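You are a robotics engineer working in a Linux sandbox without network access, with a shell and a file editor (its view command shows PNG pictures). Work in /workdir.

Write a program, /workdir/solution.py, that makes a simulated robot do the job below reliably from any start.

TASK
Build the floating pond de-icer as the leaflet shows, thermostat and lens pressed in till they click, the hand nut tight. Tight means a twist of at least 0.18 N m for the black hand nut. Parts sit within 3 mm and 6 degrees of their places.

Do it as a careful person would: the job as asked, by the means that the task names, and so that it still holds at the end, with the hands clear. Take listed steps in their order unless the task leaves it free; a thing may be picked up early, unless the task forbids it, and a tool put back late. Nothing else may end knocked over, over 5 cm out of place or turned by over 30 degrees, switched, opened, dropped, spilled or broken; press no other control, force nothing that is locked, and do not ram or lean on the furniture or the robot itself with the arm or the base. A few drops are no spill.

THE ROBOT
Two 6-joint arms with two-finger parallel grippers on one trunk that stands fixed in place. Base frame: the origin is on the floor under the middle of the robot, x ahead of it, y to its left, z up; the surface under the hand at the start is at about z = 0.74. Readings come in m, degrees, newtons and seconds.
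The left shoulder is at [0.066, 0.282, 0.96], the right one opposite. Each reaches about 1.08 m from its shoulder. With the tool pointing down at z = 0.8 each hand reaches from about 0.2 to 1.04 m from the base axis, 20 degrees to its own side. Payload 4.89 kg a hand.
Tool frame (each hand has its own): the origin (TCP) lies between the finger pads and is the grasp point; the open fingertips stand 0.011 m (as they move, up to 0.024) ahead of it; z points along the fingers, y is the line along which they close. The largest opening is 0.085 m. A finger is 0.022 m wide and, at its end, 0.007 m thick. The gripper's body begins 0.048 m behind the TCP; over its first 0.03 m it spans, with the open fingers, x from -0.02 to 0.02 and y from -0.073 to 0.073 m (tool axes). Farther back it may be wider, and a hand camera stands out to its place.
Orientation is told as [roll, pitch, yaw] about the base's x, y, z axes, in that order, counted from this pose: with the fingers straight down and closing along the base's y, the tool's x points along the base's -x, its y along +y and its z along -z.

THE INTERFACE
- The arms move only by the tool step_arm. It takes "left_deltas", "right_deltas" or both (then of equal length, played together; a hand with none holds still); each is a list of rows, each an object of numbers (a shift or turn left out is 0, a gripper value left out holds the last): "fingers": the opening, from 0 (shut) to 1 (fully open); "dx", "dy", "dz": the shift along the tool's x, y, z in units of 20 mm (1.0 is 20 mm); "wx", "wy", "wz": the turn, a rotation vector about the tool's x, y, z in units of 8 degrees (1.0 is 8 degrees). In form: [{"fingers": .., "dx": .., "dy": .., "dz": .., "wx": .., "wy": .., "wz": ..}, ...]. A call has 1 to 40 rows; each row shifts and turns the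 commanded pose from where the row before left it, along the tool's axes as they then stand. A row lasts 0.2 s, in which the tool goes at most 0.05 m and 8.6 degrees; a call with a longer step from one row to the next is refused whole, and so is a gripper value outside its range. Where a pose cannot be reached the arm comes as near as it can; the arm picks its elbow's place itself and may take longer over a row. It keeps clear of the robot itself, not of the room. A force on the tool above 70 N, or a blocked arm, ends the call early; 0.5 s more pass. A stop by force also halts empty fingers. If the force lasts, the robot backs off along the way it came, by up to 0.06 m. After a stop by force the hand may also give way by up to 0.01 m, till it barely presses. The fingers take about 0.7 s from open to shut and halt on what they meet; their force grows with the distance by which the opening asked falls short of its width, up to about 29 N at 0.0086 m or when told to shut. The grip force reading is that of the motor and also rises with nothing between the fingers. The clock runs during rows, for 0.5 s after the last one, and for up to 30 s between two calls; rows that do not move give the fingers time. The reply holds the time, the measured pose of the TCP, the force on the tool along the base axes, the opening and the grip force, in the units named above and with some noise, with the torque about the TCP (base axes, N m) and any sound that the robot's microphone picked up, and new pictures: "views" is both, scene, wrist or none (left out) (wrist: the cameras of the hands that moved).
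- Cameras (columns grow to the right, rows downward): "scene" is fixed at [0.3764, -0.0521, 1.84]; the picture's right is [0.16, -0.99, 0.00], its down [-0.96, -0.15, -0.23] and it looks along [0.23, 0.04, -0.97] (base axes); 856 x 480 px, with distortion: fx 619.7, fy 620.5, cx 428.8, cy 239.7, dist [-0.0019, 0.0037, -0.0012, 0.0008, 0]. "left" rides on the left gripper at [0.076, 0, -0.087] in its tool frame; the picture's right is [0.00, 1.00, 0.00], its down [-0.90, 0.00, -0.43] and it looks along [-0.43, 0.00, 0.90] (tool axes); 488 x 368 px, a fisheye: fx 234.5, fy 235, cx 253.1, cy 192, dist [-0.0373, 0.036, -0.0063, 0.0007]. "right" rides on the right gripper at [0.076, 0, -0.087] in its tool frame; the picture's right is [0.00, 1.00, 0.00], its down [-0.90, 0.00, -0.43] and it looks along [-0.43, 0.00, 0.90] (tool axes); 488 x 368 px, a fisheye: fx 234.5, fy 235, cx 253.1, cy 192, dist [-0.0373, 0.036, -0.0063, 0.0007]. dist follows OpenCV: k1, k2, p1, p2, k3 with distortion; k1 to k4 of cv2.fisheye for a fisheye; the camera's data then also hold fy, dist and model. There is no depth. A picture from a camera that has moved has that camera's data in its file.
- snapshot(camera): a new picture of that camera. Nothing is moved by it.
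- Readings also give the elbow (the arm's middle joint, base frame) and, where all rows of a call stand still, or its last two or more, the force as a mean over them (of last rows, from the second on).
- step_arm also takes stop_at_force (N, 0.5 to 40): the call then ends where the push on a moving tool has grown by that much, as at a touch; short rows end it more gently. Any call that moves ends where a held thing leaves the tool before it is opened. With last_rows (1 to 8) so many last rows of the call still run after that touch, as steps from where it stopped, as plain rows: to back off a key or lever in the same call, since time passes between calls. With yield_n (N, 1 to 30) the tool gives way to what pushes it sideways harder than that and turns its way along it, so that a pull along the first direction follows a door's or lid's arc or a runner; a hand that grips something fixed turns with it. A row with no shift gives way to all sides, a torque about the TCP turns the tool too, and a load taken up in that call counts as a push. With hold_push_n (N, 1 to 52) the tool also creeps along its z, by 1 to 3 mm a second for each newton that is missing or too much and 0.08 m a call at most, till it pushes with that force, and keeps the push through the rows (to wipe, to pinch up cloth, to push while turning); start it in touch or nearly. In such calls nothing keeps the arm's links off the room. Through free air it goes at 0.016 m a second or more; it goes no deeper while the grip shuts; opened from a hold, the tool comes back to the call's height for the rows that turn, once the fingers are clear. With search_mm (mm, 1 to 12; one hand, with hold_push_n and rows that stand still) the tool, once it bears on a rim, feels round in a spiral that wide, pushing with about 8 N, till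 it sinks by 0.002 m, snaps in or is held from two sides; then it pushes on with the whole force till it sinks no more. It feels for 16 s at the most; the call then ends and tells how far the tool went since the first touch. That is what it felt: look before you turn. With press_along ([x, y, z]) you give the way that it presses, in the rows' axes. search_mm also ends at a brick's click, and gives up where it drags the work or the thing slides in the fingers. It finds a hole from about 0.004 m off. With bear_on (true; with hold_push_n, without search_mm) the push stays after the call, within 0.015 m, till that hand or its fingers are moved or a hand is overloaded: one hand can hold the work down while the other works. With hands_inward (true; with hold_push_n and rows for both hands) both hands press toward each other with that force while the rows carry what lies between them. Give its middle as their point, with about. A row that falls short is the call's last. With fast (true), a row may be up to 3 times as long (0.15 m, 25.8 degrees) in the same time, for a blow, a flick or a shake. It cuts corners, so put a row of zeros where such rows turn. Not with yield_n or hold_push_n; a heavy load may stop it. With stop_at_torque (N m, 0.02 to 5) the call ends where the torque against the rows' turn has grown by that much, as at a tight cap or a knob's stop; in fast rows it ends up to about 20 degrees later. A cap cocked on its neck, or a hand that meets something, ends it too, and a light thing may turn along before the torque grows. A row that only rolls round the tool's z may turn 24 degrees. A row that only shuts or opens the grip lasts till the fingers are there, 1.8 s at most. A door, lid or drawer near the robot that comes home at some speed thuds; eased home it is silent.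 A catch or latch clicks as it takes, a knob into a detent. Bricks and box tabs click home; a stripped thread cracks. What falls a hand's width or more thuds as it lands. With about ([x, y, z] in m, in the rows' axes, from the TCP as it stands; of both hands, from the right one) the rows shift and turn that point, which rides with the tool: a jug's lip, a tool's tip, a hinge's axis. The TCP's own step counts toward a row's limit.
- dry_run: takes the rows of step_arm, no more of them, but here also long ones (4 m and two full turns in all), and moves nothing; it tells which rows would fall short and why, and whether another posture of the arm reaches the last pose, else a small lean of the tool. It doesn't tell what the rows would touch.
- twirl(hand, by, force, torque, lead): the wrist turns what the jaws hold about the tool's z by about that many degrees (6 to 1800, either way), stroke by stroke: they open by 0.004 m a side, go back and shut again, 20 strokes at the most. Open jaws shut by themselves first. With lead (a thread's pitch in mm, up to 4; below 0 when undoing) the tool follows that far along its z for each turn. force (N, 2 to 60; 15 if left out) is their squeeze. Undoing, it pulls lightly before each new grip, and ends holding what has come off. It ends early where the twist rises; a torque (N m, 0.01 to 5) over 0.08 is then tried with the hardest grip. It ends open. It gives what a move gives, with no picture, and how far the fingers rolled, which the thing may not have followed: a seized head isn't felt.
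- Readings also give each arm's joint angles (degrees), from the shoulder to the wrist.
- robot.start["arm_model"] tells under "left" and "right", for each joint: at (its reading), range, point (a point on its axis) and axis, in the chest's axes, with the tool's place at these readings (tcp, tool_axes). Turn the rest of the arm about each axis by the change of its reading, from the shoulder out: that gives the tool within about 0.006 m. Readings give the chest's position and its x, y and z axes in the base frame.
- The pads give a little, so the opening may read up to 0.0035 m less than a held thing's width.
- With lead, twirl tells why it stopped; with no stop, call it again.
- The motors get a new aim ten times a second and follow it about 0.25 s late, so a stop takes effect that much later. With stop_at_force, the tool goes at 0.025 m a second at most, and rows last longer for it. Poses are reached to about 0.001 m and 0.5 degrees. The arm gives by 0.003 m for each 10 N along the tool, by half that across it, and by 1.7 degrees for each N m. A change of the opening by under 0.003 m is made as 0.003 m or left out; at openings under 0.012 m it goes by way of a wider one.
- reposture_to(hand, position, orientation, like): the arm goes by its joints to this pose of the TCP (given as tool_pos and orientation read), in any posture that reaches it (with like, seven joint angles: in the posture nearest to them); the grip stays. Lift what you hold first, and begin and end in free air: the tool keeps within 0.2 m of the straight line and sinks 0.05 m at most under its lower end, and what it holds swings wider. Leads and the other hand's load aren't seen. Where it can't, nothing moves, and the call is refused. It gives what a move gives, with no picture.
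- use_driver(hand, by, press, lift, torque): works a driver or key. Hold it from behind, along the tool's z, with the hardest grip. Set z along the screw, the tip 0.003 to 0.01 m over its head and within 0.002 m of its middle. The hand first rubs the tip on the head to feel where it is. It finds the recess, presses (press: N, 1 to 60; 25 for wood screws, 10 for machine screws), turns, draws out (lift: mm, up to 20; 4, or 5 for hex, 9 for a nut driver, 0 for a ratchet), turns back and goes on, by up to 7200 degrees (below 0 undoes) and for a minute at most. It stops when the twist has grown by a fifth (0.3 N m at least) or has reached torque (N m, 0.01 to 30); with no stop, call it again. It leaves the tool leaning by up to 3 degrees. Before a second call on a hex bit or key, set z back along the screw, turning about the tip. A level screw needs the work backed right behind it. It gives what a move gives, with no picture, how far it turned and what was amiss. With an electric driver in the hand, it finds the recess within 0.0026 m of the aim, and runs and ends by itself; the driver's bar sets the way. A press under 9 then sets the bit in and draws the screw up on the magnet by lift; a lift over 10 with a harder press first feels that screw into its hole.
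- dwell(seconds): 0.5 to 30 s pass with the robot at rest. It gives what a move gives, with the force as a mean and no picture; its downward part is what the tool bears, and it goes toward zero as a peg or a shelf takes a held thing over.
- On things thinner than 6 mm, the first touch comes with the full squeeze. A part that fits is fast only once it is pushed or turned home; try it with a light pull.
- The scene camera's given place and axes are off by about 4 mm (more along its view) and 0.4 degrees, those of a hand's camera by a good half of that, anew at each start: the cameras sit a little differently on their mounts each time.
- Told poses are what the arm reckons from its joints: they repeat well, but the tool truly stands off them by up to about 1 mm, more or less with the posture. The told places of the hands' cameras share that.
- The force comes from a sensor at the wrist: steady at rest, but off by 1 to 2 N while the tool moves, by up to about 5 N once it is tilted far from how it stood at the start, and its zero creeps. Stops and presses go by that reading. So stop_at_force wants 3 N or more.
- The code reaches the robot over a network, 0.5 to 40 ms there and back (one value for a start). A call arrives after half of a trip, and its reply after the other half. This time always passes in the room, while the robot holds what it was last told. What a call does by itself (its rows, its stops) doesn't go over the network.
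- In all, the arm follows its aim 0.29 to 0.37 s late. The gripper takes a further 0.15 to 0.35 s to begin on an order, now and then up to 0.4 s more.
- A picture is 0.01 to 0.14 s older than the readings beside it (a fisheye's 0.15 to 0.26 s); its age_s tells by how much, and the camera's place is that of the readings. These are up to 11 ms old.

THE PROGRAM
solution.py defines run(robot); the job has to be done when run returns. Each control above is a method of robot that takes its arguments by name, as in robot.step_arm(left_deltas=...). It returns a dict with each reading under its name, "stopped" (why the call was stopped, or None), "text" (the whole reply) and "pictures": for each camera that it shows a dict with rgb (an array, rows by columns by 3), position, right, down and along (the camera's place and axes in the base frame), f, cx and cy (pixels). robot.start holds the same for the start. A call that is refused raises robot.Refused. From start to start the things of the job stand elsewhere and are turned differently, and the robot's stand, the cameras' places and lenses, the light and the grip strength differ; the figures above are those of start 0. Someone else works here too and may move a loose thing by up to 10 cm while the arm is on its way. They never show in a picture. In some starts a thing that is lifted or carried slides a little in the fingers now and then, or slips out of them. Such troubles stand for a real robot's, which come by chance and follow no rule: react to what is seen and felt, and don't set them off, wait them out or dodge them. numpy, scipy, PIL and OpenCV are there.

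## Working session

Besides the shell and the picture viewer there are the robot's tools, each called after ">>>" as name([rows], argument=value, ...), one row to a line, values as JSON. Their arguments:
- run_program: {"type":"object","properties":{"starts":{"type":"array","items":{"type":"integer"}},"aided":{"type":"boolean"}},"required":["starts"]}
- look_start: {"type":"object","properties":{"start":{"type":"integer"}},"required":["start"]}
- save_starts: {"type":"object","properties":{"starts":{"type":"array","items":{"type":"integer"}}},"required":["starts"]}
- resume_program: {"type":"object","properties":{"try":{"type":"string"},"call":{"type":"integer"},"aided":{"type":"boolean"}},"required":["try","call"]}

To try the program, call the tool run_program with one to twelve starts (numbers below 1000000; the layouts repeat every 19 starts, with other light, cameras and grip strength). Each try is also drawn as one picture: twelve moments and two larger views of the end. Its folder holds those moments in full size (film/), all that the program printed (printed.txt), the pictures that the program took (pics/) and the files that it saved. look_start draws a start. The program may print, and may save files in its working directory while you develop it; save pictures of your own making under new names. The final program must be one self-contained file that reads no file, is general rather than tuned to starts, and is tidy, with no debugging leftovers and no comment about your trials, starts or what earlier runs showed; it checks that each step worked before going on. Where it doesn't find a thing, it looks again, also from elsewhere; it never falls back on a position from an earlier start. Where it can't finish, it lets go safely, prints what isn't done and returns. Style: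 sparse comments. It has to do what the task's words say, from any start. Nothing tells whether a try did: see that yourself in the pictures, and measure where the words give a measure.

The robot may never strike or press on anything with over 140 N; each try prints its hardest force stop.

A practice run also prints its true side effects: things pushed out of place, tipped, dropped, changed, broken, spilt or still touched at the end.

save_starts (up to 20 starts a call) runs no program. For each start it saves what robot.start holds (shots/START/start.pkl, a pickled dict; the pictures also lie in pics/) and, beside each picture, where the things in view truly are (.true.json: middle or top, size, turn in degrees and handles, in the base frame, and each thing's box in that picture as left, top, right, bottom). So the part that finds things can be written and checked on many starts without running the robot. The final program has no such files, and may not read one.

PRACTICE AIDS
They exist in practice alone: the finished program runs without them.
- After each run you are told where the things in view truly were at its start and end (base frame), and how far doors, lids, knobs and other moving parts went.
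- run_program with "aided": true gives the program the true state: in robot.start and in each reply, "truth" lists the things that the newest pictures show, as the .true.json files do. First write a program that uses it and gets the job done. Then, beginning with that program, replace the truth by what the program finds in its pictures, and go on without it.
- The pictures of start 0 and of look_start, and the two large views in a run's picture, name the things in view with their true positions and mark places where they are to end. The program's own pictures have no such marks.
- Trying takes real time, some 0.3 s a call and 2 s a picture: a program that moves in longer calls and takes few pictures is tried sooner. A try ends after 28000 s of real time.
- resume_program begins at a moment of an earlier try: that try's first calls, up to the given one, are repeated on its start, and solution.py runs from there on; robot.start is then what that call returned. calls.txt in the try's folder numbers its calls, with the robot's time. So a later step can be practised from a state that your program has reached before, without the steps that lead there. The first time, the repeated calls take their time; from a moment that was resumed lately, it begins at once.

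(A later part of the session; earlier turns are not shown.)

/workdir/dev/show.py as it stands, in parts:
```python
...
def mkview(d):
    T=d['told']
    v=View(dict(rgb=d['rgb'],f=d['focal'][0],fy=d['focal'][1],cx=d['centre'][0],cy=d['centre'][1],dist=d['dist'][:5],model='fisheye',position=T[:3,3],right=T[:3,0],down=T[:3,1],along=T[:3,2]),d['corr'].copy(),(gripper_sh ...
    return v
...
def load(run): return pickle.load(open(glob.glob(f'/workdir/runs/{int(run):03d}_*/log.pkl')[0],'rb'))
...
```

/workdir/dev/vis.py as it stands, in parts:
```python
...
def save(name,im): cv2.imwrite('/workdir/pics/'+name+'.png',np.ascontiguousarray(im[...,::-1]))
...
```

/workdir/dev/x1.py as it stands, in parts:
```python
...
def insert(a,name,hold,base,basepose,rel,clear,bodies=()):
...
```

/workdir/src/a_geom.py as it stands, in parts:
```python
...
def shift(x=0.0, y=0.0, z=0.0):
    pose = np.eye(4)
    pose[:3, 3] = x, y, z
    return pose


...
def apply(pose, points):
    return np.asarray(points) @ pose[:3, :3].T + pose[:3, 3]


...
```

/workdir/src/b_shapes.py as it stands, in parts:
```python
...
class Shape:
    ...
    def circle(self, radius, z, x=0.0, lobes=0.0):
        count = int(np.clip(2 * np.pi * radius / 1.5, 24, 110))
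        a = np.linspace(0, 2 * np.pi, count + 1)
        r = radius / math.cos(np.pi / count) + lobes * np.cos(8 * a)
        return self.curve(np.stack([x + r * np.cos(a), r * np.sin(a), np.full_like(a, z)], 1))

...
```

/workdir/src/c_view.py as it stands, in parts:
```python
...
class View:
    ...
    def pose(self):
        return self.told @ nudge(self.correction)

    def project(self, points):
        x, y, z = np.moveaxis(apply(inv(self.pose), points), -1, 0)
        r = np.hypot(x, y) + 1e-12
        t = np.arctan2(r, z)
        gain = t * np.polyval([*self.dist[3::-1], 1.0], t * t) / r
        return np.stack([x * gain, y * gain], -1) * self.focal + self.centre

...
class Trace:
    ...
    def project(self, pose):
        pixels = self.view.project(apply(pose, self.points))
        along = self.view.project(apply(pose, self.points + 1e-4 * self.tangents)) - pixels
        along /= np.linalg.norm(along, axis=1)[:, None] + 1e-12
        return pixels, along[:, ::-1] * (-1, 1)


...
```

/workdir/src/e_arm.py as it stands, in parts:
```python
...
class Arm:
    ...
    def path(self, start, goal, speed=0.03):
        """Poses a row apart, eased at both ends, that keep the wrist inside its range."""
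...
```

```bash
cd /workdir; cat src/e_arm.py; cat dev/show.py dev/sv.py dev/t_plug.py; cat dev/x1.py
```

```text
# ---------------------------------------------------------------- arms

def tool_at(point, yaw, lean=0.0):
    """Tool pose; at yaw 0 the camera is on the robot's side, and lean lifts the camera."""
    return shift(*point) @ turn('z', yaw) @ turn('y', lean) @ FLIP


def split(pose):
    """A tool pose's tilt from the vertical, as a rotation vector, and its yaw about its own axis."""
    axis = np.cross([0, 0, -1], pose[:3, 2])
    tilt = axis / max(np.linalg.norm(axis), 1e-12) * math.radians(angle_between([0, 0, -1], pose[:3, 2]))
    return tilt, heading(Rotation.from_rotvec(-tilt).apply(-pose[:3, 0]))


class Arm:
    """One arm with its readings; keeps track of the commanded pose."""

    def __init__(self, robot, side):
        self.robot, self.side = robot, side
        self.sign = 1 if side == 'left' else -1
        model = robot.start['arm_model'][side]
        point = np.array(model['point']) + robot.start['chest position']
        axis = np.array(model['axis'][1])
        self.shoulder = point[0]
        self.offset = abs((point[6] - point[0]) @ axis)
        self.length = sum(np.linalg.norm(np.cross(point[b] - point[a], axis)) for a, b in ((1, 3), (3, 4)))
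        self.link = abs((point[6] - point[4]) @ model['axis'][5])
        self.hand = abs(np.subtract(model['tcp'], model['point'][5]) @ model['axis'][6])
        self.correction = np.zeros(6)
        self.read(robot.start)
        self.forget_aim()

    def read(self, reply):
        side = self.side
        self.pose = shift(*reply[side + '_tool_pos']) @ turn('xyz', reply[side + '_orientation']) @ FLIP
        self.opening = reply[side + '_grip_width']
        self.force = np.array(reply.get(side + '_mean force', reply[side + '_force']))
        self.torque = np.array(reply[side + '_wrist_torque'])
        self.reply = reply
        return reply

    def forget_aim(self):
        self.aim, self.samples = self.pose.copy(), 1

    def posture(self, pose):
        """Spare reach at this tool pose, and the wrist's roll."""
        wrist = pose[:3, 3] - self.hand * pose[:3, 2] - self.shoulder
        span = max(math.hypot(*wrist[:2]), self.offset + 1e-6)
        bearing = math.radians(heading(wrist)) + self.sign * math.asin(self.offset / span)
        across = np.array([-math.sin(bearing), math.cos(bearing), 0])
        link = np.cross(pose[:3, 2], across)
        link /= np.linalg.norm(link)
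        stretch = np.linalg.norm(np.cross(wrist - self.link * link, across))
        roll = math.degrees(math.atan2(-link @ pose[:3, 1], -link @ pose[:3, 0]))
        return self.length - stretch, roll

    def reaches(self, pose, spare=0.012):
        left, roll = self.posture(pose)
        return spare < left < self.length - 0.26 and abs(roll) < 168

    def path(self, start, goal, speed=0.03):
        """Poses a row apart, eased at both ends, that keep the wrist inside its range."""
        (tilt0, yaw0), (tilt1, yaw1) = split(start), split(goal)
        rolled = self.posture(goal)[1] - self.posture(start)[1]
        spin = rolled + wrap(yaw1 - yaw0 - rolled)
        distance = np.linalg.norm(goal[:3, 3] - start[:3, 3])
        rows = max(distance / speed, math.hypot(spin, math.degrees(np.linalg.norm(tilt1 - tilt0))) / 7.0)
        weights = np.ones(max(1, math.ceil(rows)))
        if rows > 2 and speed > 0.01:
            weights = np.r_[0.3, 0.7, weights[1:], 0.7, 0.3]
        poses = []
        for t in np.cumsum(weights) / weights.sum():
            point = start[:3, 3] + t * (goal[:3, 3] - start[:3, 3])
            poses.append(nudge(np.r_[point, tilt0 + t * (tilt1 - tilt0)]) @ turn('z', yaw0 + t * spin) @ FLIP)
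        return poses

    def play(self, poses, opening=None, **options):
        """Runs through the poses. Returns why the call stopped, or None."""
        for first in range(0, len(poses), 40):
            batch, rows = poses[first:first + 40], []
            for before, after in zip([self.aim] + batch, batch):
                step = step_of(inv(before) @ after) / np.array([0.02] * 3 + [math.radians(8)] * 3)
                rows.append(dict(zip(('dx', 'dy', 'dz', 'wx', 'wy', 'wz'), np.round(step, 6).tolist())))
            if opening is not None:
                rows[0]['fingers'] = float(np.clip(opening / 0.085, 0, 1))
            start = self.aim
            stopped = self.read(self.robot.step_arm(**{self.side + '_deltas': rows}, **options))['stopped']
            self.aim = batch[-1]
            if stopped or 'hold_push_n' in options:
                way = self.aim[:3, 3] - start[:3, 3]
                if stopped and 'as far along' in stopped and np.allclose(start[:3, :3], self.aim[:3, :3], atol=1e-4):
                    self.aim = shift(*way * ((self.pose[:3, 3] - start[:3, 3]) @ way) / (way @ way + 1e-12)) @ start
                else:
                    self.forget_aim()
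                return stopped
        return None

    def move(self, *goals, speed=0.03, opening=None, **options):
        """A move through free air; the readings then correct the tracked aim."""
        poses = [self.aim]
        for goal in goals:
            poses += self.path(poses[-1], goal, speed)
        stopped = self.play(poses[1:] + [poses[-1]] * 2, opening, **options)
        if stopped:
            raise Setback(f'{self.side} arm: {stopped}')
        error = step_of(inv(self.aim) @ self.pose)
        if np.linalg.norm(error[:3]) < 0.008:
            self.samples = 1 if np.linalg.norm(error[:3]) > 0.002 else min(self.samples + 1, 8)
            self.aim = self.aim @ nudge(error / self.samples)
        else:
            raise Setback(f'{self.side} arm fell short')

    def feel(self, goal, force=4.0, step=0.002, **options):
        """A straight move that ends at a touch. Returns whether it touched."""
        start = self.aim
        way = goal[:3, 3] - start[:3, 3]
        rows = min(40, max(1, math.ceil(np.linalg.norm(way) / step)))
        poses = [shift(*way * (k + 1) / rows) @ start for k in range(rows)]
        return bool(self.play(poses, stop_at_force=force, **options))

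    def grip(self, opening):
        self.play([self.aim], opening)

    def rest(self, rows=2):
        self.play([self.aim] * rows)

    def look(self):
        picture = self.robot.snapshot(camera=self.side)['pictures'][self.side]
        return View(picture, self.correction, [(gripper_shape(self.opening), self.pose)])


import sys,pickle,glob
sys.path.insert(0,'/workdir/dev')
from vis import grid as grid_,save
for f in sorted(glob.glob('/workdir/src/[a-y]_*.py')): exec(open(f).read())
def mkview(d):
    T=d['told']
    v=View(dict(rgb=d['rgb'],f=d['focal'][0],fy=d['focal'][1],cx=d['centre'][0],cy=d['centre'][1],dist=d['dist'][:5],model='fisheye',position=T[:3,3],right=T[:3,0],down=T[:3,1],along=T[:3,2]),d['corr'].copy(),(gripper_shape(d.get('opening',.016)),d['riders'][0]),d.get('wood'))
    return v
def overlay(v,items,tag='',size=400,minr=35,dots=True,first=False):
    pts=[]
    for i,(n,p) in enumerate(items):
        t=Trace(v,SHAPES[n],p,[(SHAPES[m],q) for j,(m,q) in enumerate(items) if j!=i])
        if len(t.points): pts.append(t.project(p)[0])
    if not pts: pts=[np.array([[100,20.],[400,300]])]
    uv=pts[0] if first else np.vstack(pts); c=(uv.max(0)+uv.min(0))/2; k=size*.45/max(minr,(uv.max(0)-uv.min(0)).max()/2)
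    im=cv2.warpAffine(v.rgb,np.array([[k,0,size/2-k*c[0]],[0,k,size/2-k*c[1]]]),(size,size),flags=cv2.INTER_CUBIC)
    im=(255*(im/255)**.75).astype(np.uint8)
    for j,q in enumerate(pts if dots else []):
        for p in (q-c)*k+size/2: cv2.circle(im,(int(round(p[0])),int(round(p[1]))),1,[(0,255,0),(0,128,255),(255,0,255)][j%3],-1)
    cv2.putText(im,tag,(3,14),0,.5,(255,255,0),1)
    return im
def load(run): return pickle.load(open(glob.glob(f'/workdir/runs/{int(run):03d}_*/log.pkl')[0],'rb'))
if __name__=='__main__':
    L=load(sys.argv[1])
    if len(sys.argv)==2: print([(i,l[0],l[2][0][0] if l[2] else '') for i,l in enumerate(L)])
    else:
        idx=eval(sys.argv[2]); size=int(sys.argv[3]) if len(sys.argv)>3 else 320
        save("a",grid_([overlay(mkview(L[i][1]),L[i][2],f'{i} {L[i][0]}',size) for i in idx],1600//size))
import sys,pickle,glob,json
sys.path.insert(0,'/workdir/dev')
from show import *
def survey(start):
    f=sorted(glob.glob(f'/workdir/runs/01[12]_start{start}/log.pkl'))[-1]
    V=[mkview(l[1]) for l in pickle.load(open(f,'rb'))]
    for i,v in enumerate(V): v.wood=V[i%2].wood_hue()
    return V
KEYS={'guard':'guard','element':'element','float':'float','cover':'cover','thermostat':'thermostat','nut':'nut','lens':'lens','leaflet':'leaflet'}
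def truth(start):
    out={}
    for f in glob.glob(f'/workdir/shots/{start%19}/pics/*.true.json'):
        d=json.load(open(f))
        for t in (d if isinstance(d,list) else d.get('things',d)):
            for k in KEYS:
                if t['name'].endswith(k): out[k]=t
    return out
import sys,time; sys.path.insert(0,'/workdir/dev')
from sv import *
for run,name,idx in ((5,'thermostat',(16,17,19,20,21,24,25,26)),(7,'lens',(1,2,4,5,6,9,10,11))):
    L=load(run)
    for i in idx:
        v=mkview(L[i][1]); v.wood=v.wood_hue(); p=L[i][2][0][1]@shift(z=PLUGS[name].length/2); t=time.process_time()
        q,m,lead=fit_plug(v,name,shift(.004,-.003,0)@p)
        print(name,i,np.round((q[:3,3]-p[:3,3])*1000,1),round(angle_between(q[:3,2],p[:3,2]),1),round(m,2),round(lead,1),round(time.process_time()-t,2),v.wood)
import pickle
LOG=[]
def fmt(p):
    return f"({p[0,3]*1000:.1f},{p[1,3]*1000:.1f},{(p[2,3]-TABLE)*1000:.1f}) yaw {heading(p[:3,0]):.1f} tilt {angle_between(p[:3,2],[0,0,1]):.1f}"
def fs(p):
    s=step_of(p); return str(np.round(np.r_[s[:3]*1000,np.degrees(s[3:])],1))
def note(tag,view,items):
    LOG.append((tag,dict(rgb=view.rgb,told=view.told,corr=view.correction.copy(),focal=view.focal,centre=view.centre,dist=view.dist,riders=[p for _,p in view.riders],opening=view.opening),items))
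    pickle.dump(LOG,open('log.pkl','wb'))
def true_pose(robot,name,cam='scene'):
    for c in (cam,'right','left'):
        for t in robot.snapshot(camera=c)['truth']:
            if t['name'].endswith(name):
                x,y,z=t['centre']
                if t['tilt']>45: return placed(x,y,.008,t['yaw'])@turn('y',90)@shift(z=-t['size'][2]/2)
                return placed(x,y,0,t['yaw']+90)
def st(a,tag):
    print(tag,a.reply['clock'],fmt(a.pose@FLIP),'F',a.force,'T',a.torque,'w',a.opening,a.reply[a.side+'_grasp_force'],[l for l in a.reply['text'].split('\n') if not l.startswith(('left','right','chest','clock'))])
LEN={'thermostat':.025,'lens':.022}
def study(a,name,guess,bodies=(),span=5):
    v=a.look(); S=SHAPES[name]
    c=guess@shift(z=LEN[name]/2) if name in LEN else guess
    F=shift(*c[:3,3])
    p,sc=search([v],S,poses_round(guess,F,x=(span,1),y=(span,1),rz=(6,3) if name!='nut' else (21,7)),bodies)
    p,m=refine([v],S,p,F,[5,5,0,0,0,10],bodies)
    print('study',name,fmt(p),'guess',fmt(guess),round(sc,2),round(m,2)); note('study',v,[(name,p)])
    return p
def in_hand(a,name,hold,v=None):
    v=v or a.look(); S=SHAPES[name]; g=a.pose@hold; F=a.pose@shift(z=.015)
    p,sc=search([v],S,poses_round(g,F,x=(3,1),y=(1,1),ry=(4,2)))
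    p,m=refine([v],S,p,F,[2,1,.5,1,2,3])
    print('in hand',name,fs(inv(F)@p@inv(g)@F),round(sc,2),round(m,2)); note('held',v,[(name,p)])
    return inv(a.pose)@p
def up(p,h): return shift(z=h)@p
def at_height(p,h): return shift(z=TABLE+h-p[2,3])@p
def travel(a,goal,h=.19,**k):
    a.move(at_height(a.aim,h),at_height(goal,h),goal,**k)
def pick(robot,a,name,grasp,opening,pose=None,hover=.05):
    p=true_pose(robot,name) if pose is None else pose
    travel(a,up(grasp(p),hover),opening=opening)
    p=study(a,name,true_pose(robot,name,a.side) if pose is None else pose)
    a.move(up(grasp(p),hover))
    print('touch',a.feel(grasp(p),5,.005)); a.rest()
    p=study(a,name,p,span=2)
    a.move(grasp(p)); a.grip(0); st(a,'shut')
    hold=inv(a.pose)@p
    a.move(up(a.aim,.02),speed=.01); st(a,'lifted')
    return in_hand(a,name,hold)
def calibrate(a,g):
    views=[]
    for dx,dy,h,yaw in ((0,0,.13,0),(.04,.03,.16,-70),(.04,-.03,.16,70),(.07,0,.2,0)):
        a.move(tool_at(g[:3,3]+(dx,dy,h),yaw),opening=.085); views.append(a.look())
    F=shift(*g[:3,3]); S=SHAPES['guard']
    p,sc=search(views[:1],S,poses_round(g,F,x=(8,1),y=(8,1),rz=(6,3)))
    p,m=refine(views,S,p,F,[9,9,0,0,0,9],calibrate=True,reaches=(7,6,5,4,3,2.5,2,1.5,1.5,1.5))
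    print('calib',np.round(a.correction*np.array([1000]*3+[57.3]*3),2),fmt(p),sc,m)
    for v in views: note('calib',v,[('guard',p)])
    return p
def lower(a,goal,force=6):
    t=a.feel(up(goal,-.004),force,.003); a.rest(); st(a,'lowered %s gap %.1f'%(t,(a.pose[2,3]-goal[2,3])*1000))
    return a.pose[2,3]-goal[2,3]
def stand(robot,a,name,spot,yaw):
    L=LEN[name]
    def flat(p):
        c=apply(p,[0,0,L/2]); y=heading(p[:3,2]); y=wrap(y,180)
        return tool_at((c[0],c[1],TABLE+.0265),y)
    hold=pick(robot,a,name,flat,.04)
    goal=placed(*spot,.008,yaw)@turn('y',90)@shift(z=-L/2)
    y=split(a.aim)[1]+wrap(yaw-heading((a.aim@hold)[:3,2]))
    g=tool_at((*spot,TABLE+.0265),y)
    travel(a,up(g,.015)); lower(a,g,4); p=a.pose@hold; a.grip(.035); a.move(up(a.aim,.05))
    c=apply(p,[0,0,L/2]); p=placed(c[0],c[1],.008,heading(p[:3,2]))@turn('y',90)@shift(z=-L/2)
    p=study(a,name,p)
    def slant(p):
        c=apply(p,[0,0,.015]); T=tool_at((c[0],c[1],TABLE+.0015),heading(p[:3,2]),55)
        return T@shift(.011,0,-.0245)
    a.move(slant(p)@shift(z=-.03),opening=.04); p=study(a,name,p)
    print(a.feel(slant(p),4,.003)); a.rest(); a.move(slant(p)); p=study(a,name,p,span=2); a.grip(0); st(a,'shut slant'); hold=inv(a.pose)@p
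    a.move(up(a.aim,.04),speed=.01)
    g=placed(*spot,0,yaw)@inv(hold)
    g=placed(*spot)@turn('z',wrap(yaw-split(g)[1]))@inv(placed(*spot))@g
    a.move(up(g,.02)); hold=in_hand(a,name,hold); print(fmt(a.pose@hold))
    lower(a,g,3); note('stand',a.look(),[(name,a.pose@hold)]); a.grip(.035); a.move(a.aim@shift(z=-.04),speed=.01)
    return study(a,name,placed(*spot))
def insert(a,name,hold,base,basepose,rel,clear,bodies=()):
    goal=basepose@rel@inv(hold)
    travel(a,up(goal,clear),h=max(.19,goal[2,3]-TABLE+clear))
    for k in range(2):
        v=a.look(); hold=in_hand(a,name,hold,v)
        F=shift(*basepose[:3,3]); B=[(SHAPES[name],a.pose@hold),*bodies]
        basepose,m=refine([v],SHAPES[base],basepose,F,[2,2,0,0,0,2],B); print('base',fmt(basepose),m); note('insert',v,[(name,a.pose@hold),(base,basepose)])
        goal=basepose@rel@inv(hold)
        a.move(up(goal,clear))
    return hold,basepose,goal
def press(a,name,goal,hold):
    gap=lower(a,goal,5); note('touch',a.look(),[(name,a.pose@hold)])
    a.play([a.aim]*20,hold_push_n=15,search_mm=3); st(a,'search gap %.1f'%((a.pose[2,3]-goal[2,3])*1000)); note('searched',a.look(),[(name,a.pose@hold)])
    a.grip(.028); a.move(up(a.aim,.03),speed=.01); a.grip(0); note('free',a.look(),[(name,goal@hold)])
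    top=apply(goal@hold,[0,0,LEN[name]]); T=tool_at(top+(0,0,.024),split(a.aim)[1]); a.move(up(T,.012))
    for f in (4,10,20,30,40):
        a.feel(up(T,-.02),f,.001); a.rest(); st(a,'press %d gap %.1f'%(f,(a.pose[2,3]-T[2,3])*1000))
    a.move(up(a.aim,.04),opening=.04); note('done',a.look(),[(name,goal@hold)])

_read=Arm.read
def read(self,reply):
    ex=[l for l in reply['text'].split('\n') if not l.startswith(('left','right','chest','clock','stopped in row'))]
    if ex: print('   >>',reply['clock'],ex,[k for k in reply if not k.startswith(('left','right','chest'))])
    return _read(self,reply)
Arm.read=read
_look=Arm.look
def look(self):
    v=_look(self); v.opening=self.opening; return v
Arm.look=look
```

View /workdir/start0/pics/000_scene.png

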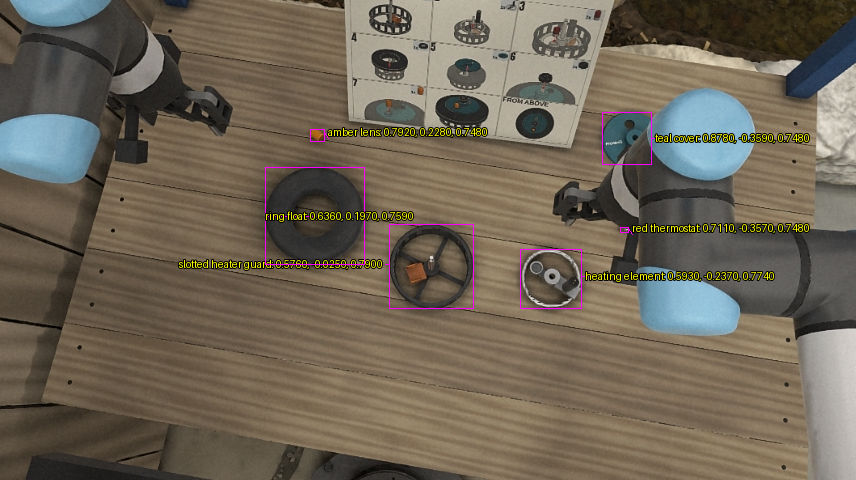

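```bash
cd /workdir; cat dev/vis.py; python3 dev/show.py 7; python3 dev/show.py 5; python3 dev/show.py 6; python3 dev/t_plug.py; ls runs; cat dev/x2.py
```

```text
import numpy as np, cv2, pickle, glob, json
def project(pic, P):
    P=np.asarray(P,float); d=P-pic['position']
    x=d@pic['right']; y=d@pic['down']; z=d@pic['along']
    k=pic['dist']
    if pic['model']=='fisheye':
        r=np.hypot(x,y)+1e-12; th=np.arctan2(r,z); t2=th*th
        td=th*(1+t2*(k[0]+t2*(k[1]+t2*(k[2]+t2*k[3]))))
        u=x/r*td; v=y/r*td
    else:
        a=x/z;b=y/z;r2=a*a+b*b;g=1+r2*(k[0]+r2*(k[1]+r2*k[4]))
        u=a*g+2*k[2]*a*b+k[3]*(r2+2*a*a); v=b*g+k[2]*(r2+2*b*b)+2*k[3]*a*b
    return np.stack([pic['f']*u+pic['cx'],pic['fy']*v+pic['cy']],-1)
def rect(pic,c,ex,ey,w,h,res):
    u=(np.arange(int(w/res))-int(w/res)/2+.5)*res; v=(np.arange(int(h/res))-int(h/res)/2+.5)*res
    P=np.array(c)+u[None,:,None]*np.array(ex)+v[:,None,None]*np.array(ey)
    m=project(pic,P).astype(np.float32)
    return cv2.remap(pic['rgb'],m[...,0],m[...,1],cv2.INTER_CUBIC)
def grid(ims,n):
    ims=list(ims)
    while len(ims)%n: ims.append(ims[0]*0)
    return np.vstack([np.hstack(ims[i:i+n]) for i in range(0,len(ims),n)])
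def save(name,im): cv2.imwrite('/workdir/pics/'+name+'.png',np.ascontiguousarray(im[...,::-1]))
def loadpic(path):
    p=json.load(open(path[:-4]+'.json'))
    for k in ('position','right','down','along','dist'): p[k]=np.array(p[k],float)
    p['rgb']=cv2.imread(path)[...,::-1].copy()
    return p
[(0, 'study', 'cover'), (1, 'study', 'lens'), (2, 'study', 'lens'), (3, 'held', 'lens'), (4, 'study', 'lens'), (5, 'study', 'lens'), (6, 'study', 'lens'), (7, 'held', 'lens'), (8, 'stand', 'lens'), (9, 'study', 'lens'), (10, 'study', 'lens'), (11, 'study', 'lens'), (12, 'held', 'lens'), (13, 'insert', 'cover'), (14, 'in', 'lens'), (15, 'done', 'lens')]
[(0, 'study', 'guard'), (1, 'study', 'guard'), (2, 'held', 'guard'), (3, 'calib', 'guard'), (4, 'calib', 'guard'), (5, 'calib', 'guard'), (6, 'calib', 'guard'), (7, 'study', 'element'), (8, 'study', 'element'), (9, 'held', 'element'), (10, 'held', 'element'), (11, 'insert', 'element'), (12, 'held', 'element'), (13, 'insert', 'element'), (14, 'in', 'element'), (15, 'study', 'element'), (16, 'study', 'thermostat'), (17, 'study', 'thermostat'), (18, 'held', 'thermostat'), (19, 'study', 'thermostat'), (20, 'study', 'thermostat'), (21, 'study', 'thermostat'), (22, 'held', 'thermostat'), (23, 'stand', 'thermostat'), (24, 'study', 'thermostat'), (25, 'study', 'thermostat'), (26, 'study', 'thermostat'), (27, 'held', 'thermostat'), (28, 'held', 'thermostat'), (29, 'insert', 'thermostat'), (30, 'held', 'thermostat'), (31, 'insert', 'thermostat'), (32, 'touch', 'thermostat'), (33, 'searched', 'thermostat'), (34, 'free', 'thermostat'), (35, 'done', 'thermostat')]
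[(0, 'calib', 'guard'), (1, 'calib', 'guard'), (2, 'calib', 'guard'), (3, 'calib', 'guard'), (4, 'study', 'float'), (5, 'study', 'float'), (6, 'held', 'float'), (7, 'held', 'float'), (8, 'insert', 'float'), (9, 'held', 'float'), (10, 'insert', 'float'), (11, 'in', 'float'), (12, 'study', 'float'), (13, 'study', 'element'), (14, 'study', 'float'), (15, 'study', 'cover'), (16, 'study', 'cover'), (17, 'held', 'cover'), (18, 'held', 'cover'), (19, 'insert', 'cover'), (20, 'in', 'cover'), (21, 'study', 'cover'), (22, 'study', 'nut'), (23, 'study', 'nut'), (24, 'held', 'nut'), (25, 'held', 'nut'), (26, 'insert', 'nut'), (27, 'held', 'nut'), (28, 'insert', 'nut'), (29, 'in', 'nut')]
thermostat 16 [0.2 0.  0. ] 4.5 1.22 183.1 0.14 [0.1875538 0.2146213]
thermostat 17 [-0.9 -0.3  0. ] 1.8 1.21 179.6 0.14 [0.18867628 0.21802458]
thermostat 19 [-0.4  0.3  0. ] 8.6 1.13 178.5 0.14 [0.1865871  0.20482618]
thermostat 20 [-0.5 -0.3  0. ] 0.3 1.19 110.6 0.15 [0.18401478 0.20304367]
thermostat 21 [-0.1  0.5  0. ] 1.7 1.27 67.4 0.16 [0.1846513  0.20360109]
thermostat 24 [ -0.7 -24.   -4.5] 90.0 0.89 37.6 0.17 [0.19369757 0.20660025]
thermostat 25 [ 0.9 -0.1  0. ] 0.0 0.93 229.4 0.13 [0.18832588 0.20382369]
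thermostat 26 [1.2 0.1 0. ] 0.0 0.93 188.8 0.14 [0.18953839 0.20307091]
lens 1 [-2.   2.5  3. ] 90.0 0.96 5.0 0.08 [0.09738234 0.16431656]
lens 2 [-3.1  2.6  3. ] 90.0 0.94 0.5 0.08 [0.10151929 0.16744754]
lens 4 [0.1 3.  3. ] 90.0 0.95 4.1 0.08 [0.10111532 0.16350126]
lens 5 [0.1 2.9 3. ] 90.0 0.94 1.3 0.08 [0.09591906 0.15720344]
lens 6 [ 0.2 -1.2  0. ] 179.1 0.96 0.2 0.09 [0.09497547 0.1559847 ]
lens 9 [ 0.4 -1.6  0. ] 0.0 0.98 3.7 0.08 [0.10152926 0.16060072]
lens 10 [0.2 0.2 0. ] 0.0 0.99 0.4 0.08 [0.10553529 0.16292128]
lens 11 [ 0.  -0.2  0. ] 0.0 0.98 1.8 0.08 [0.10525069 0.16163191]
002_start10
003_start10
004_start10
005_start10
006_start10
007_start10
008_start10
009_start10
010_start10
011_start19
011_start20
011_start21
011_start22
011_start23
011_start24
011_start25
011_start26
011_start27
011_start28
012_start29
012_start30
012_start31
012_start32
012_start33
012_start34
012_start35
012_start36
012_start37
def run(robot):
    L,R=Arm(robot,'left'),Arm(robot,'right')
    for a in (L,R): a.move(tool_at((.50,a.sign*.25,1.06),0,5),speed=.045,opening=.085)
    for a in (L,R): note('near',a.look(),[])
    for a in (L,R): a.move(tool_at((.76,a.sign*.25,1.08),0,-10),speed=.045)
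    for a in (L,R): note('far',a.look(),[])
    for a in (L,R): a.move(tool_at((.62,a.sign*.30,1.06),-a.sign*70,5),speed=.045)
    for a in (L,R): note('side',a.look(),[])
    print([(t['name'],t['centre'],t['yaw']) for t in robot.start['truth']])
```

```bash
cd /workdir; cat > /tmp/v.py <<'E'
import sys; sys.path.insert(0,'/workdir/dev')
from sv import *
L=load(7); ims=[]
for i in (1,2,3,4,5,6,7,8,9,10,11,12,13,14,15):
    v=mkview(L[i][1]); 
    p=[q for n,q in L[i][2] if n=='lens'][0]@shift(z=.011)
    c=v.project(p[:3,3]); d=np.linalg.norm(v.pose[:3,3]-p[:3,3]); k=320/(234*.05/d)
    im=cv2.warpAffine(v.rgb,np.array([[k,0,160-k*c[0]],[0,k,160-k*c[1]]]),(320,320),flags=cv2.INTER_CUBIC)
    t=(v.project(apply(p,[0,0,.018]))-c)*k+160; cv2.circle(im,(int(t[0]),int(t[1])),3,(0,255,0),-1)
    cv2.putText(im,f'{i} d{d*1000:.0f}',(3,14),0,.5,(255,255,0),1); ims.append(im)
save('a',grid_(ims,5))
E
python3 /tmp/v.py
```

```text
(no output)
```

View /workdir/pics/a.png

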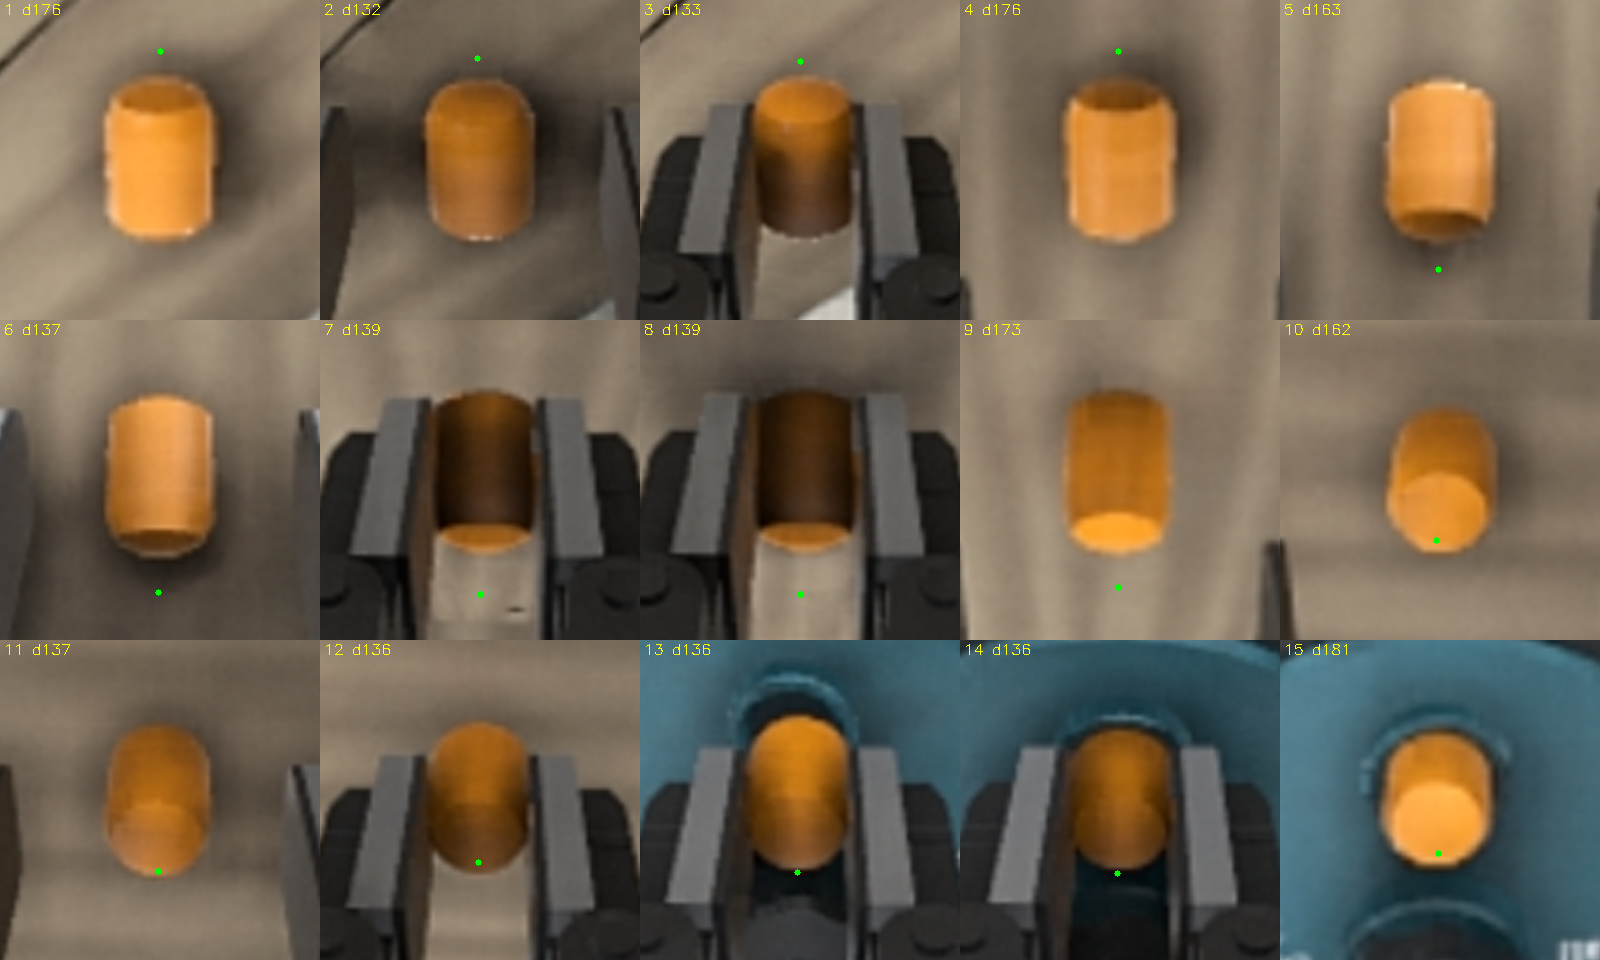

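```bash
cd /workdir; cut -c1-330 runs/005_start10/printed.txt | tail -60; echo ======; cut -c1-330 runs/007_start10/printed.txt | tail -50
```

```text
study guard (593.7,14.9,-0.0) yaw -179.1 tilt 0.0 guess (593.0,16.0,0.0) yaw -179.0 tilt 0.0 0.52 0.41
touch False
study guard (593.5,15.0,-0.0) yaw -179.0 tilt 0.0 guess (593.7,14.9,-0.0) yaw -179.1 tilt 0.0 0.48 0.46
shut 13.2 (593.8,15.3,88.8) yaw 45.9 tilt 0.1 F [ 0.7  -0.35  0.5 ] T [0.04 0.23 0.  ] w 0.0099 38.4 []
lifted 14.9 (593.2,15.2,108.8) yaw 45.9 tilt 0.1 F [ 0.35 -0.08 -1.68] T [-0.03  0.05  0.  ] w 0.0099 37.7 []
in hand guard [-3.4  0.2  1.9  2.3  2.2  1.1] 0.47 0.55
lowered True gap 1.6 25.1 (591.5,13.3,92.1) yaw -133.8 tilt 3.7 F [ 0.9   0.14 -1.41] T [-0.03  0.14 -0.01] w 0.0099 37.4 []
calib [ 1.95  0.86 -6.81 -0.28  0.14  0.04] (591.0,12.0,-0.0) yaw 2.7 tilt 0.0 0.4858488156328531 0.7089056269384139
study element (545.0,-172.6,0.0) yaw 4.2 tilt 0.0 guess (545.0,-173.0,0.0) yaw 4.0 tilt 0.0 0.8 0.89
touch False
study element (544.9,-172.4,0.0) yaw 4.0 tilt 0.0 guess (545.0,-172.6,0.0) yaw 4.2 tilt 0.0 0.8 0.74
shut 60.5 (577.6,-170.3,66.9) yaw 4.0 tilt 0.0 F [0.34 0.28 0.29] T [-0.05  0.12  0.04] w 0.0179 37.7 []
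lifted 62.1 (577.6,-170.4,86.8) yaw 4.0 tilt 0.1 F [ 0.72 -0.11 -2.37] T [ 0.03  0.08 -0.01] w 0.0179 37.8 []
in hand element [-0.4  0.1  0.  -0.1  0.6  0.1] 0.72 0.76
in hand element [ 0.9 -0.  -0.4 -0.3 -1.1 -0.2] 0.69 0.71
base (591.1,11.9,-0.0) yaw 2.1 tilt 0.0 0.7260726072607261
in hand element [ 0.3 -0.3 -0.3  0.4 -0.3  0.1] 0.68 0.73
base (591.2,11.8,0.0) yaw 2.0 tilt 0.0 0.7636986301369864
lowered True gap 0.9 78.3 (623.4,13.0,77.2) yaw 2.1 tilt 0.9 F [ 0.38 -0.04  1.03] T [0.03 0.04 0.  ] w 0.0179 37.8 []
study element (589.9,11.9,10.0) yaw 2.1 tilt 0.0 guess (591.2,11.8,10.0) yaw 2.0 tilt 0.0 0.69 0.74
study thermostat (766.1,-13.4,8.0) yaw 4.8 tilt 90.0 guess (766.5,-16.0,8.0) yaw -180.0 tilt 90.0 0.61 0.61
touch False
study thermostat (767.2,-14.1,8.0) yaw 179.6 tilt 90.0 guess (766.1,-13.4,8.0) yaw 4.8 tilt 90.0 0.62 0.58
shut 94.4 (753.5,-14.0,26.5) yaw 1.2 tilt 0.1 F [ 0.56 -0.39  0.28] T [0.03 0.08 0.  ] w 0.016 37.6 []
lifted 96.1 (753.8,-14.2,46.3) yaw 1.2 tilt 0.1 F [ 0.77  0.24 -0.27] T [-0.05  0.16 -0.01] w 0.016 37.9 []
in hand thermostat [ 0.   1.   0.3  0.   3.9 -1. ] 0.61 0.74
lowered True gap -0.1 106.8 (449.0,-200.4,26.4) yaw 89.1 tilt 0.3 F [0.54 0.23 0.33] T [-0.06  0.09  0.01] w 0.016 37.5 []
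study thermostat (444.2,-187.5,8.0) yaw 74.7 tilt 90.0 guess (448.2,-187.0,8.0) yaw -90.1 tilt 90.0 0.53 0.56
study thermostat (443.4,-188.0,8.0) yaw 80.8 tilt 90.0 guess (444.2,-187.5,8.0) yaw 74.7 tilt 90.0 0.58 0.6
False
study thermostat (443.8,-188.9,8.0) yaw 72.5 tilt 90.0 guess (443.4,-188.0,8.0) yaw 80.8 tilt 90.0 0.51 0.63
shut slant 123.5 (441.7,-216.6,25.2) yaw -91.1 tilt 55.1 F [-0.72  0.46  1.23] T [-0.24 -0.06 -0.06] w 0.0157 38.1 []
in hand thermostat [-0.2 -0.8  0.2  0.   1.9 -0.3] 0.64 0.78
(449.2,-199.4,19.6) yaw -90.4 tilt 1.8
lowered True gap 1.0 133.2 (449.2,-182.7,28.8) yaw -89.5 tilt 35.0 F [ 1.73 -1.01  0.23] T [ 0.12  0.19 -0.17] w 0.0157 37.5 []
study thermostat (448.3,-202.3,-0.0) yaw 3.2 tilt 0.0 guess (450.0,-200.0,0.0) yaw 0.0 tilt 0.0 0.58 0.63
study thermostat (448.1,-199.8,-0.0) yaw 6.4 tilt 0.0 guess (448.3,-202.3,-0.0) yaw 3.2 tilt 0.0 0.62 0.57
touch False
study thermostat (448.2,-199.5,-0.0) yaw 9.4 tilt 0.0 guess (448.1,-199.8,-0.0) yaw 6.4 tilt 0.0 0.59 0.7
shut 151.1 (447.6,-199.4,37.9) yaw 0.0 tilt 0.2 F [ 0.93 -0.14  0.44] T [0.01 0.13 0.01] w 0.0157 38.2 []
lifted 152.8 (447.8,-199.5,57.9) yaw 0.0 tilt 0.2 F [ 0.65 -0.16 -0.18] T [0.03 0.11 0.  ] w 0.0157 37.8 []
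in hand thermostat [-0.2  0.6  0.2  1.  -2.7  0.3] 0.47 0.64
in hand thermostat [-0.3  0.   0.2 -0.3 -0.9 -0.2] 0.57 0.68
base (590.2,11.6,10.0) yaw 2.1 tilt 0.0 0.7659574468085106
in hand thermostat [-0.  -0.1  0.1 -0.6 -1.5 -0.4] 0.57 0.72
base (590.2,11.3,10.0) yaw 2.4 tilt 0.0 0.6595744680851063
lowered True gap -0.8 165.7 (560.1,9.6,55.6) yaw 2.2 tilt 4.8 F [1.31 0.41 1.5 ] T [-0.01  0.12  0.  ] w 0.0157 37.6 []
search gap -2.9 183.0 (557.7,8.2,53.5) yaw 1.9 tilt 4.7 F [ 0.93 -0.33  8.1 ] T [-0.07  0.01  0.  ] w 0.0157 37.9 ['the right tool went since the first touch: [-0.002, -0.0017, -0.0012]']
press 4 gap -0.4 195.1 (558.9,10.4,66.6) yaw 1.9 tilt 0.3 F [ 0.83 -0.26  1.49] T [0.04 0.12 0.  ] w 0.0 28.3 []
press 10 gap -1.6 198.4 (559.2,10.3,65.4) yaw 1.9 tilt 0.2 F [1.76 0.43 2.17] T [-0.1   0.11  0.01] w 0.0 27.5 []
press 20 gap -1.6 202.1 (559.3,10.2,65.4) yaw 1.9 tilt 0.3 F [0.99 0.73 1.5 ] T [0.04 0.1  0.  ] w 0.0 30.9 []
press 30 gap -2.0 206.9 (559.2,10.3,65.0) yaw 1.9 tilt 0.3 F [0.66 0.29 3.17] T [-0.05  0.05  0.01] w 0.0 27.9 []
press 40 gap -2.1 212.4 (558.8,9.9,64.9) yaw 1.9 tilt 0.4 F [0.8  0.68 3.1 ] T [0.04 0.06 0.  ] w 0.0 27.9 []
======
None
[('guard', [0.586, 0.006, 0.79], -89.0, 0), ('float', [0.586, 0.005, 0.79], -85.0, 0), ('cover', [0.586, 0.006, 0.817], -91.0, 0), ('d nut', [0.586, 0.006, 0.838], -108.0, 0), (' lens', [0.811, 0.21, 0.748], 137.0, 90)]
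   >> 500.3 ['fingers rolled: 360.0', 'strokes: 4'] ['stopped', 'text', 'clock', 'fingers rolled', 'strokes', 'truth', 'pictures']
twirl 500.3 (586.3,6.3,121.1) yaw -18.3 tilt 1.6 F [ 1.12 -0.03  0.54] T [-0.03  0.19  0.03] w 0.0509 0.1 ['fingers rolled: 360.0', 'strokes: 4']
None
[('guard', [0.586, 0.006, 0.79], -90.0, 0), ('float', [0.587, 0.005, 0.79], -86.0, 0), ('cover', [0.587, 0.006, 0.817], -92.0, 0), ('d nut', [0.586, 0.006, 0.837], -107.0, 0), (' lens', [0.811, 0.21, 0.748], 137.0, 90)]
   >> 532.3 ['fingers rolled: 360.0', 'strokes: 4'] ['stopped', 'text', 'clock', 'fingers rolled', 'strokes', 'truth', 'pictures']
twirl 532.3 (586.1,6.7,120.6) yaw -17.9 tilt 1.6 F [ 0.38 -0.06  0.85] T [-0.02  0.08  0.02] w 0.0509 0.0 ['fingers rolled: 360.0', 'strokes: 4']
None
[('guard', [0.586, 0.007, 0.79], -91.0, 0), ('float', [0.586, 0.005, 0.79], -87.0, 0), ('cover', [0.587, 0.006, 0.817], -92.0, 0), ('d nut', [0.586, 0.007, 0.835], -106.0, 0), (' lens', [0.811, 0.21, 0.748], 137.0, 90)]
   >> 565.0 ['fingers rolled: 360.0', 'strokes: 4'] ['stopped', 'text', 'clock', 'fingers rolled', 'strokes', 'truth', 'pictures']
twirl 565.0 (586.7,5.9,120.9) yaw -17.2 tilt 1.6 F [ 0.43 -0.1   0.32] T [-0.02  0.08  0.01] w 0.0509 0.1 ['fingers rolled: 360.0', 'strokes: 4']
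None
[('guard', [0.586, 0.006, 0.79], -74.0, 0), ('float', [0.586, 0.005, 0.79], -70.0, 0), ('cover', [0.586, 0.006, 0.817], -75.0, 0), ('d nut', [0.586, 0.006, 0.835], -103.0, 0), (' lens', [0.811, 0.21, 0.748], 137.0, 90)]
study cover (585.8,6.7,69.0) yaw 13.0 tilt 0.0 guess (588.0,5.0,69.0) yaw 2.0 tilt 0.0 0.54 0.63
study lens (820.9,199.9,8.0) yaw 136.2 tilt 90.0 guess (819.0,202.5,8.0) yaw 137.0 tilt 90.0 0.61 0.57
touch False
study lens (821.0,200.1,8.0) yaw 137.1 tilt 90.0 guess (820.9,199.9,8.0) yaw 136.2 tilt 90.0 0.56 0.49
shut 586.1 (812.8,207.6,27.8) yaw -43.5 tilt 0.0 F [-0.16  0.57  1.37] T [-0.04  0.04  0.03] w 0.016 37.5 []
lifted 587.8 (812.6,207.5,47.1) yaw -43.5 tilt 0.0 F [-0.99  0.88 -0.01] T [-0.15 -0.14  0.01] w 0.016 37.6 []
in hand lens [-0.7 -1.6  0.   0.   3.9  1.5] 0.53 0.56
lowered True gap 1.3 598.6 (419.8,329.1,27.8) yaw -88.6 tilt 0.1 F [-0.1   0.48  0.64] T [-0.07  0.02  0.03] w 0.016 37.4 []
study lens (418.1,318.2,8.0) yaw 94.3 tilt 90.0 guess (418.3,317.5,8.0) yaw 90.1 tilt 90.0 0.62 0.46
study lens (418.2,319.8,8.0) yaw 91.8 tilt 90.0 guess (418.1,318.2,8.0) yaw 94.3 tilt 90.0 0.58 0.6
False
study lens (418.4,320.8,8.0) yaw -90.3 tilt 90.0 guess (418.2,319.8,8.0) yaw 91.8 tilt 90.0 0.57 0.57
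shut slant 615.3 (417.5,347.9,24.4) yaw 91.4 tilt 55.1 F [-1.37 -1.99  1.46] T [ 0.24 -0.05  0.21] w 0.016 37.3 []
in hand lens [-2.7 -1.1 -0.   0.2  6.3 -0.8] 0.56 0.51
(421.3,329.5,21.2) yaw 90.0 tilt 6.2
lowered True gap 0.0 625.3 (419.3,312.8,27.1) yaw 89.9 tilt 35.0 F [ 0.74  1.36 -0.09] T [-0.13  0.07  0.1 ] w 0.016 37.1 []
study lens (419.8,330.8,-0.0) yaw 6.0 tilt 0.0 guess (420.0,330.0,0.0) yaw 0.0 tilt 0.0 0.63 0.36
study lens (420.0,328.0,-0.0) yaw 9.1 tilt 0.0 guess (419.8,330.8,-0.0) yaw 6.0 tilt 0.0 0.78 0.65
touch False
study lens (420.3,328.5,-0.0) yaw 12.0 tilt 0.0 guess (420.0,328.0,-0.0) yaw 9.1 tilt 0.0 0.64 0.54
shut 643.1 (420.0,327.8,34.6) yaw 0.2 tilt 0.1 F [0.65 0.58 0.93] T [-0.09  0.13  0.03] w 0.016 37.9 []
lifted 644.7 (420.4,328.7,55.3) yaw 0.2 tilt 0.1 F [-0.25  0.75 -0.1 ] T [-0.1  -0.03  0.  ] w 0.016 37.8 []
in hand lens [ 0.9 -1.4  0.1  0.5 -5.2  0.3] 0.56 0.73
push 4 gap 7.6 657.7 (551.1,-3.6,115.2) yaw 15.6 tilt 0.2 F [0.6  0.67 0.55] T [-0.07  0.05  0.02] w 0.016 38.0 []
push 8 gap 7.1 660.5 (551.5,-3.3,114.7) yaw 15.6 tilt 0.2 F [0.66 0.82 0.52] T [-0.1   0.02  0.02] w 0.016 37.3 []
push 12 gap 6.9 663.6 (551.7,-3.8,114.5) yaw 15.6 tilt 0.4 F [0.7  1.72 1.05] T [-0.08 -0.04  0.02] w 0.016 37.5 []
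   >> 666.9 ['heard: snap'] ['stopped', 'text', 'clock', 'heard', 'stopped in row 14 (left hand)', 'truth', 'pictures']
push 16 gap 1.0 668.0 (551.6,-3.3,108.6) yaw 15.6 tilt 0.3 F [0.68 1.41 0.54] T [-0.16  0.    0.04] w 0.016 37.9 []
push 20 gap 1.0 671.9 (551.6,-3.3,108.6) yaw 15.6 tilt 0.3 F [0.56 1.14 0.46] T [-0.16  0.01  0.04] w 0.016 38.0 []
push 25 gap 1.0 676.2 (551.6,-3.3,108.6) yaw 15.6 tilt 0.3 F [0.59 1.17 0.51] T [-0.16  0.02  0.04] w 0.016 37.6 []
push 30 gap 1.0 680.4 (551.6,-3.3,108.6) yaw 15.6 tilt 0.3 F [-4.73  4.82 24.87] T [-0.02  0.25  0.03] w 0.016 38.5 []
press 4 gap 0.7 691.1 (552.8,-4.1,119.7) yaw 15.6 tilt 0.3 F [-0.05  0.19  0.51] T [-0.05  0.01  0.02] w 0.0 30.7 []
press 10 gap 0.7 694.0 (552.8,-4.1,119.7) yaw 15.6 tilt 0.3 F [-0.05  0.26  0.95] T [-0.05  0.    0.02] w 0.0 30.3 []
press 20 gap 0.7 697.8 (552.8,-4.2,119.7) yaw 15.6 tilt 0.2 F [-0.51  0.6   1.18] T [-0.07 -0.02  0.02] w 0.0 30.3 []
press 30 gap 0.7 702.5 (552.8,-4.2,119.7) yaw 15.6 tilt 0.3 F [-0.55  1.02  2.46] T [-0.11 -0.01  0.02] w 0.0 30.6 []
press 40 gap 0.7 708.2 (553.0,-4.3,119.7) yaw 15.6 tilt 0.3 F [ 1.63 -0.14  2.29] T [-0.08  0.05  0.01] w 0.0 30.5 []
```

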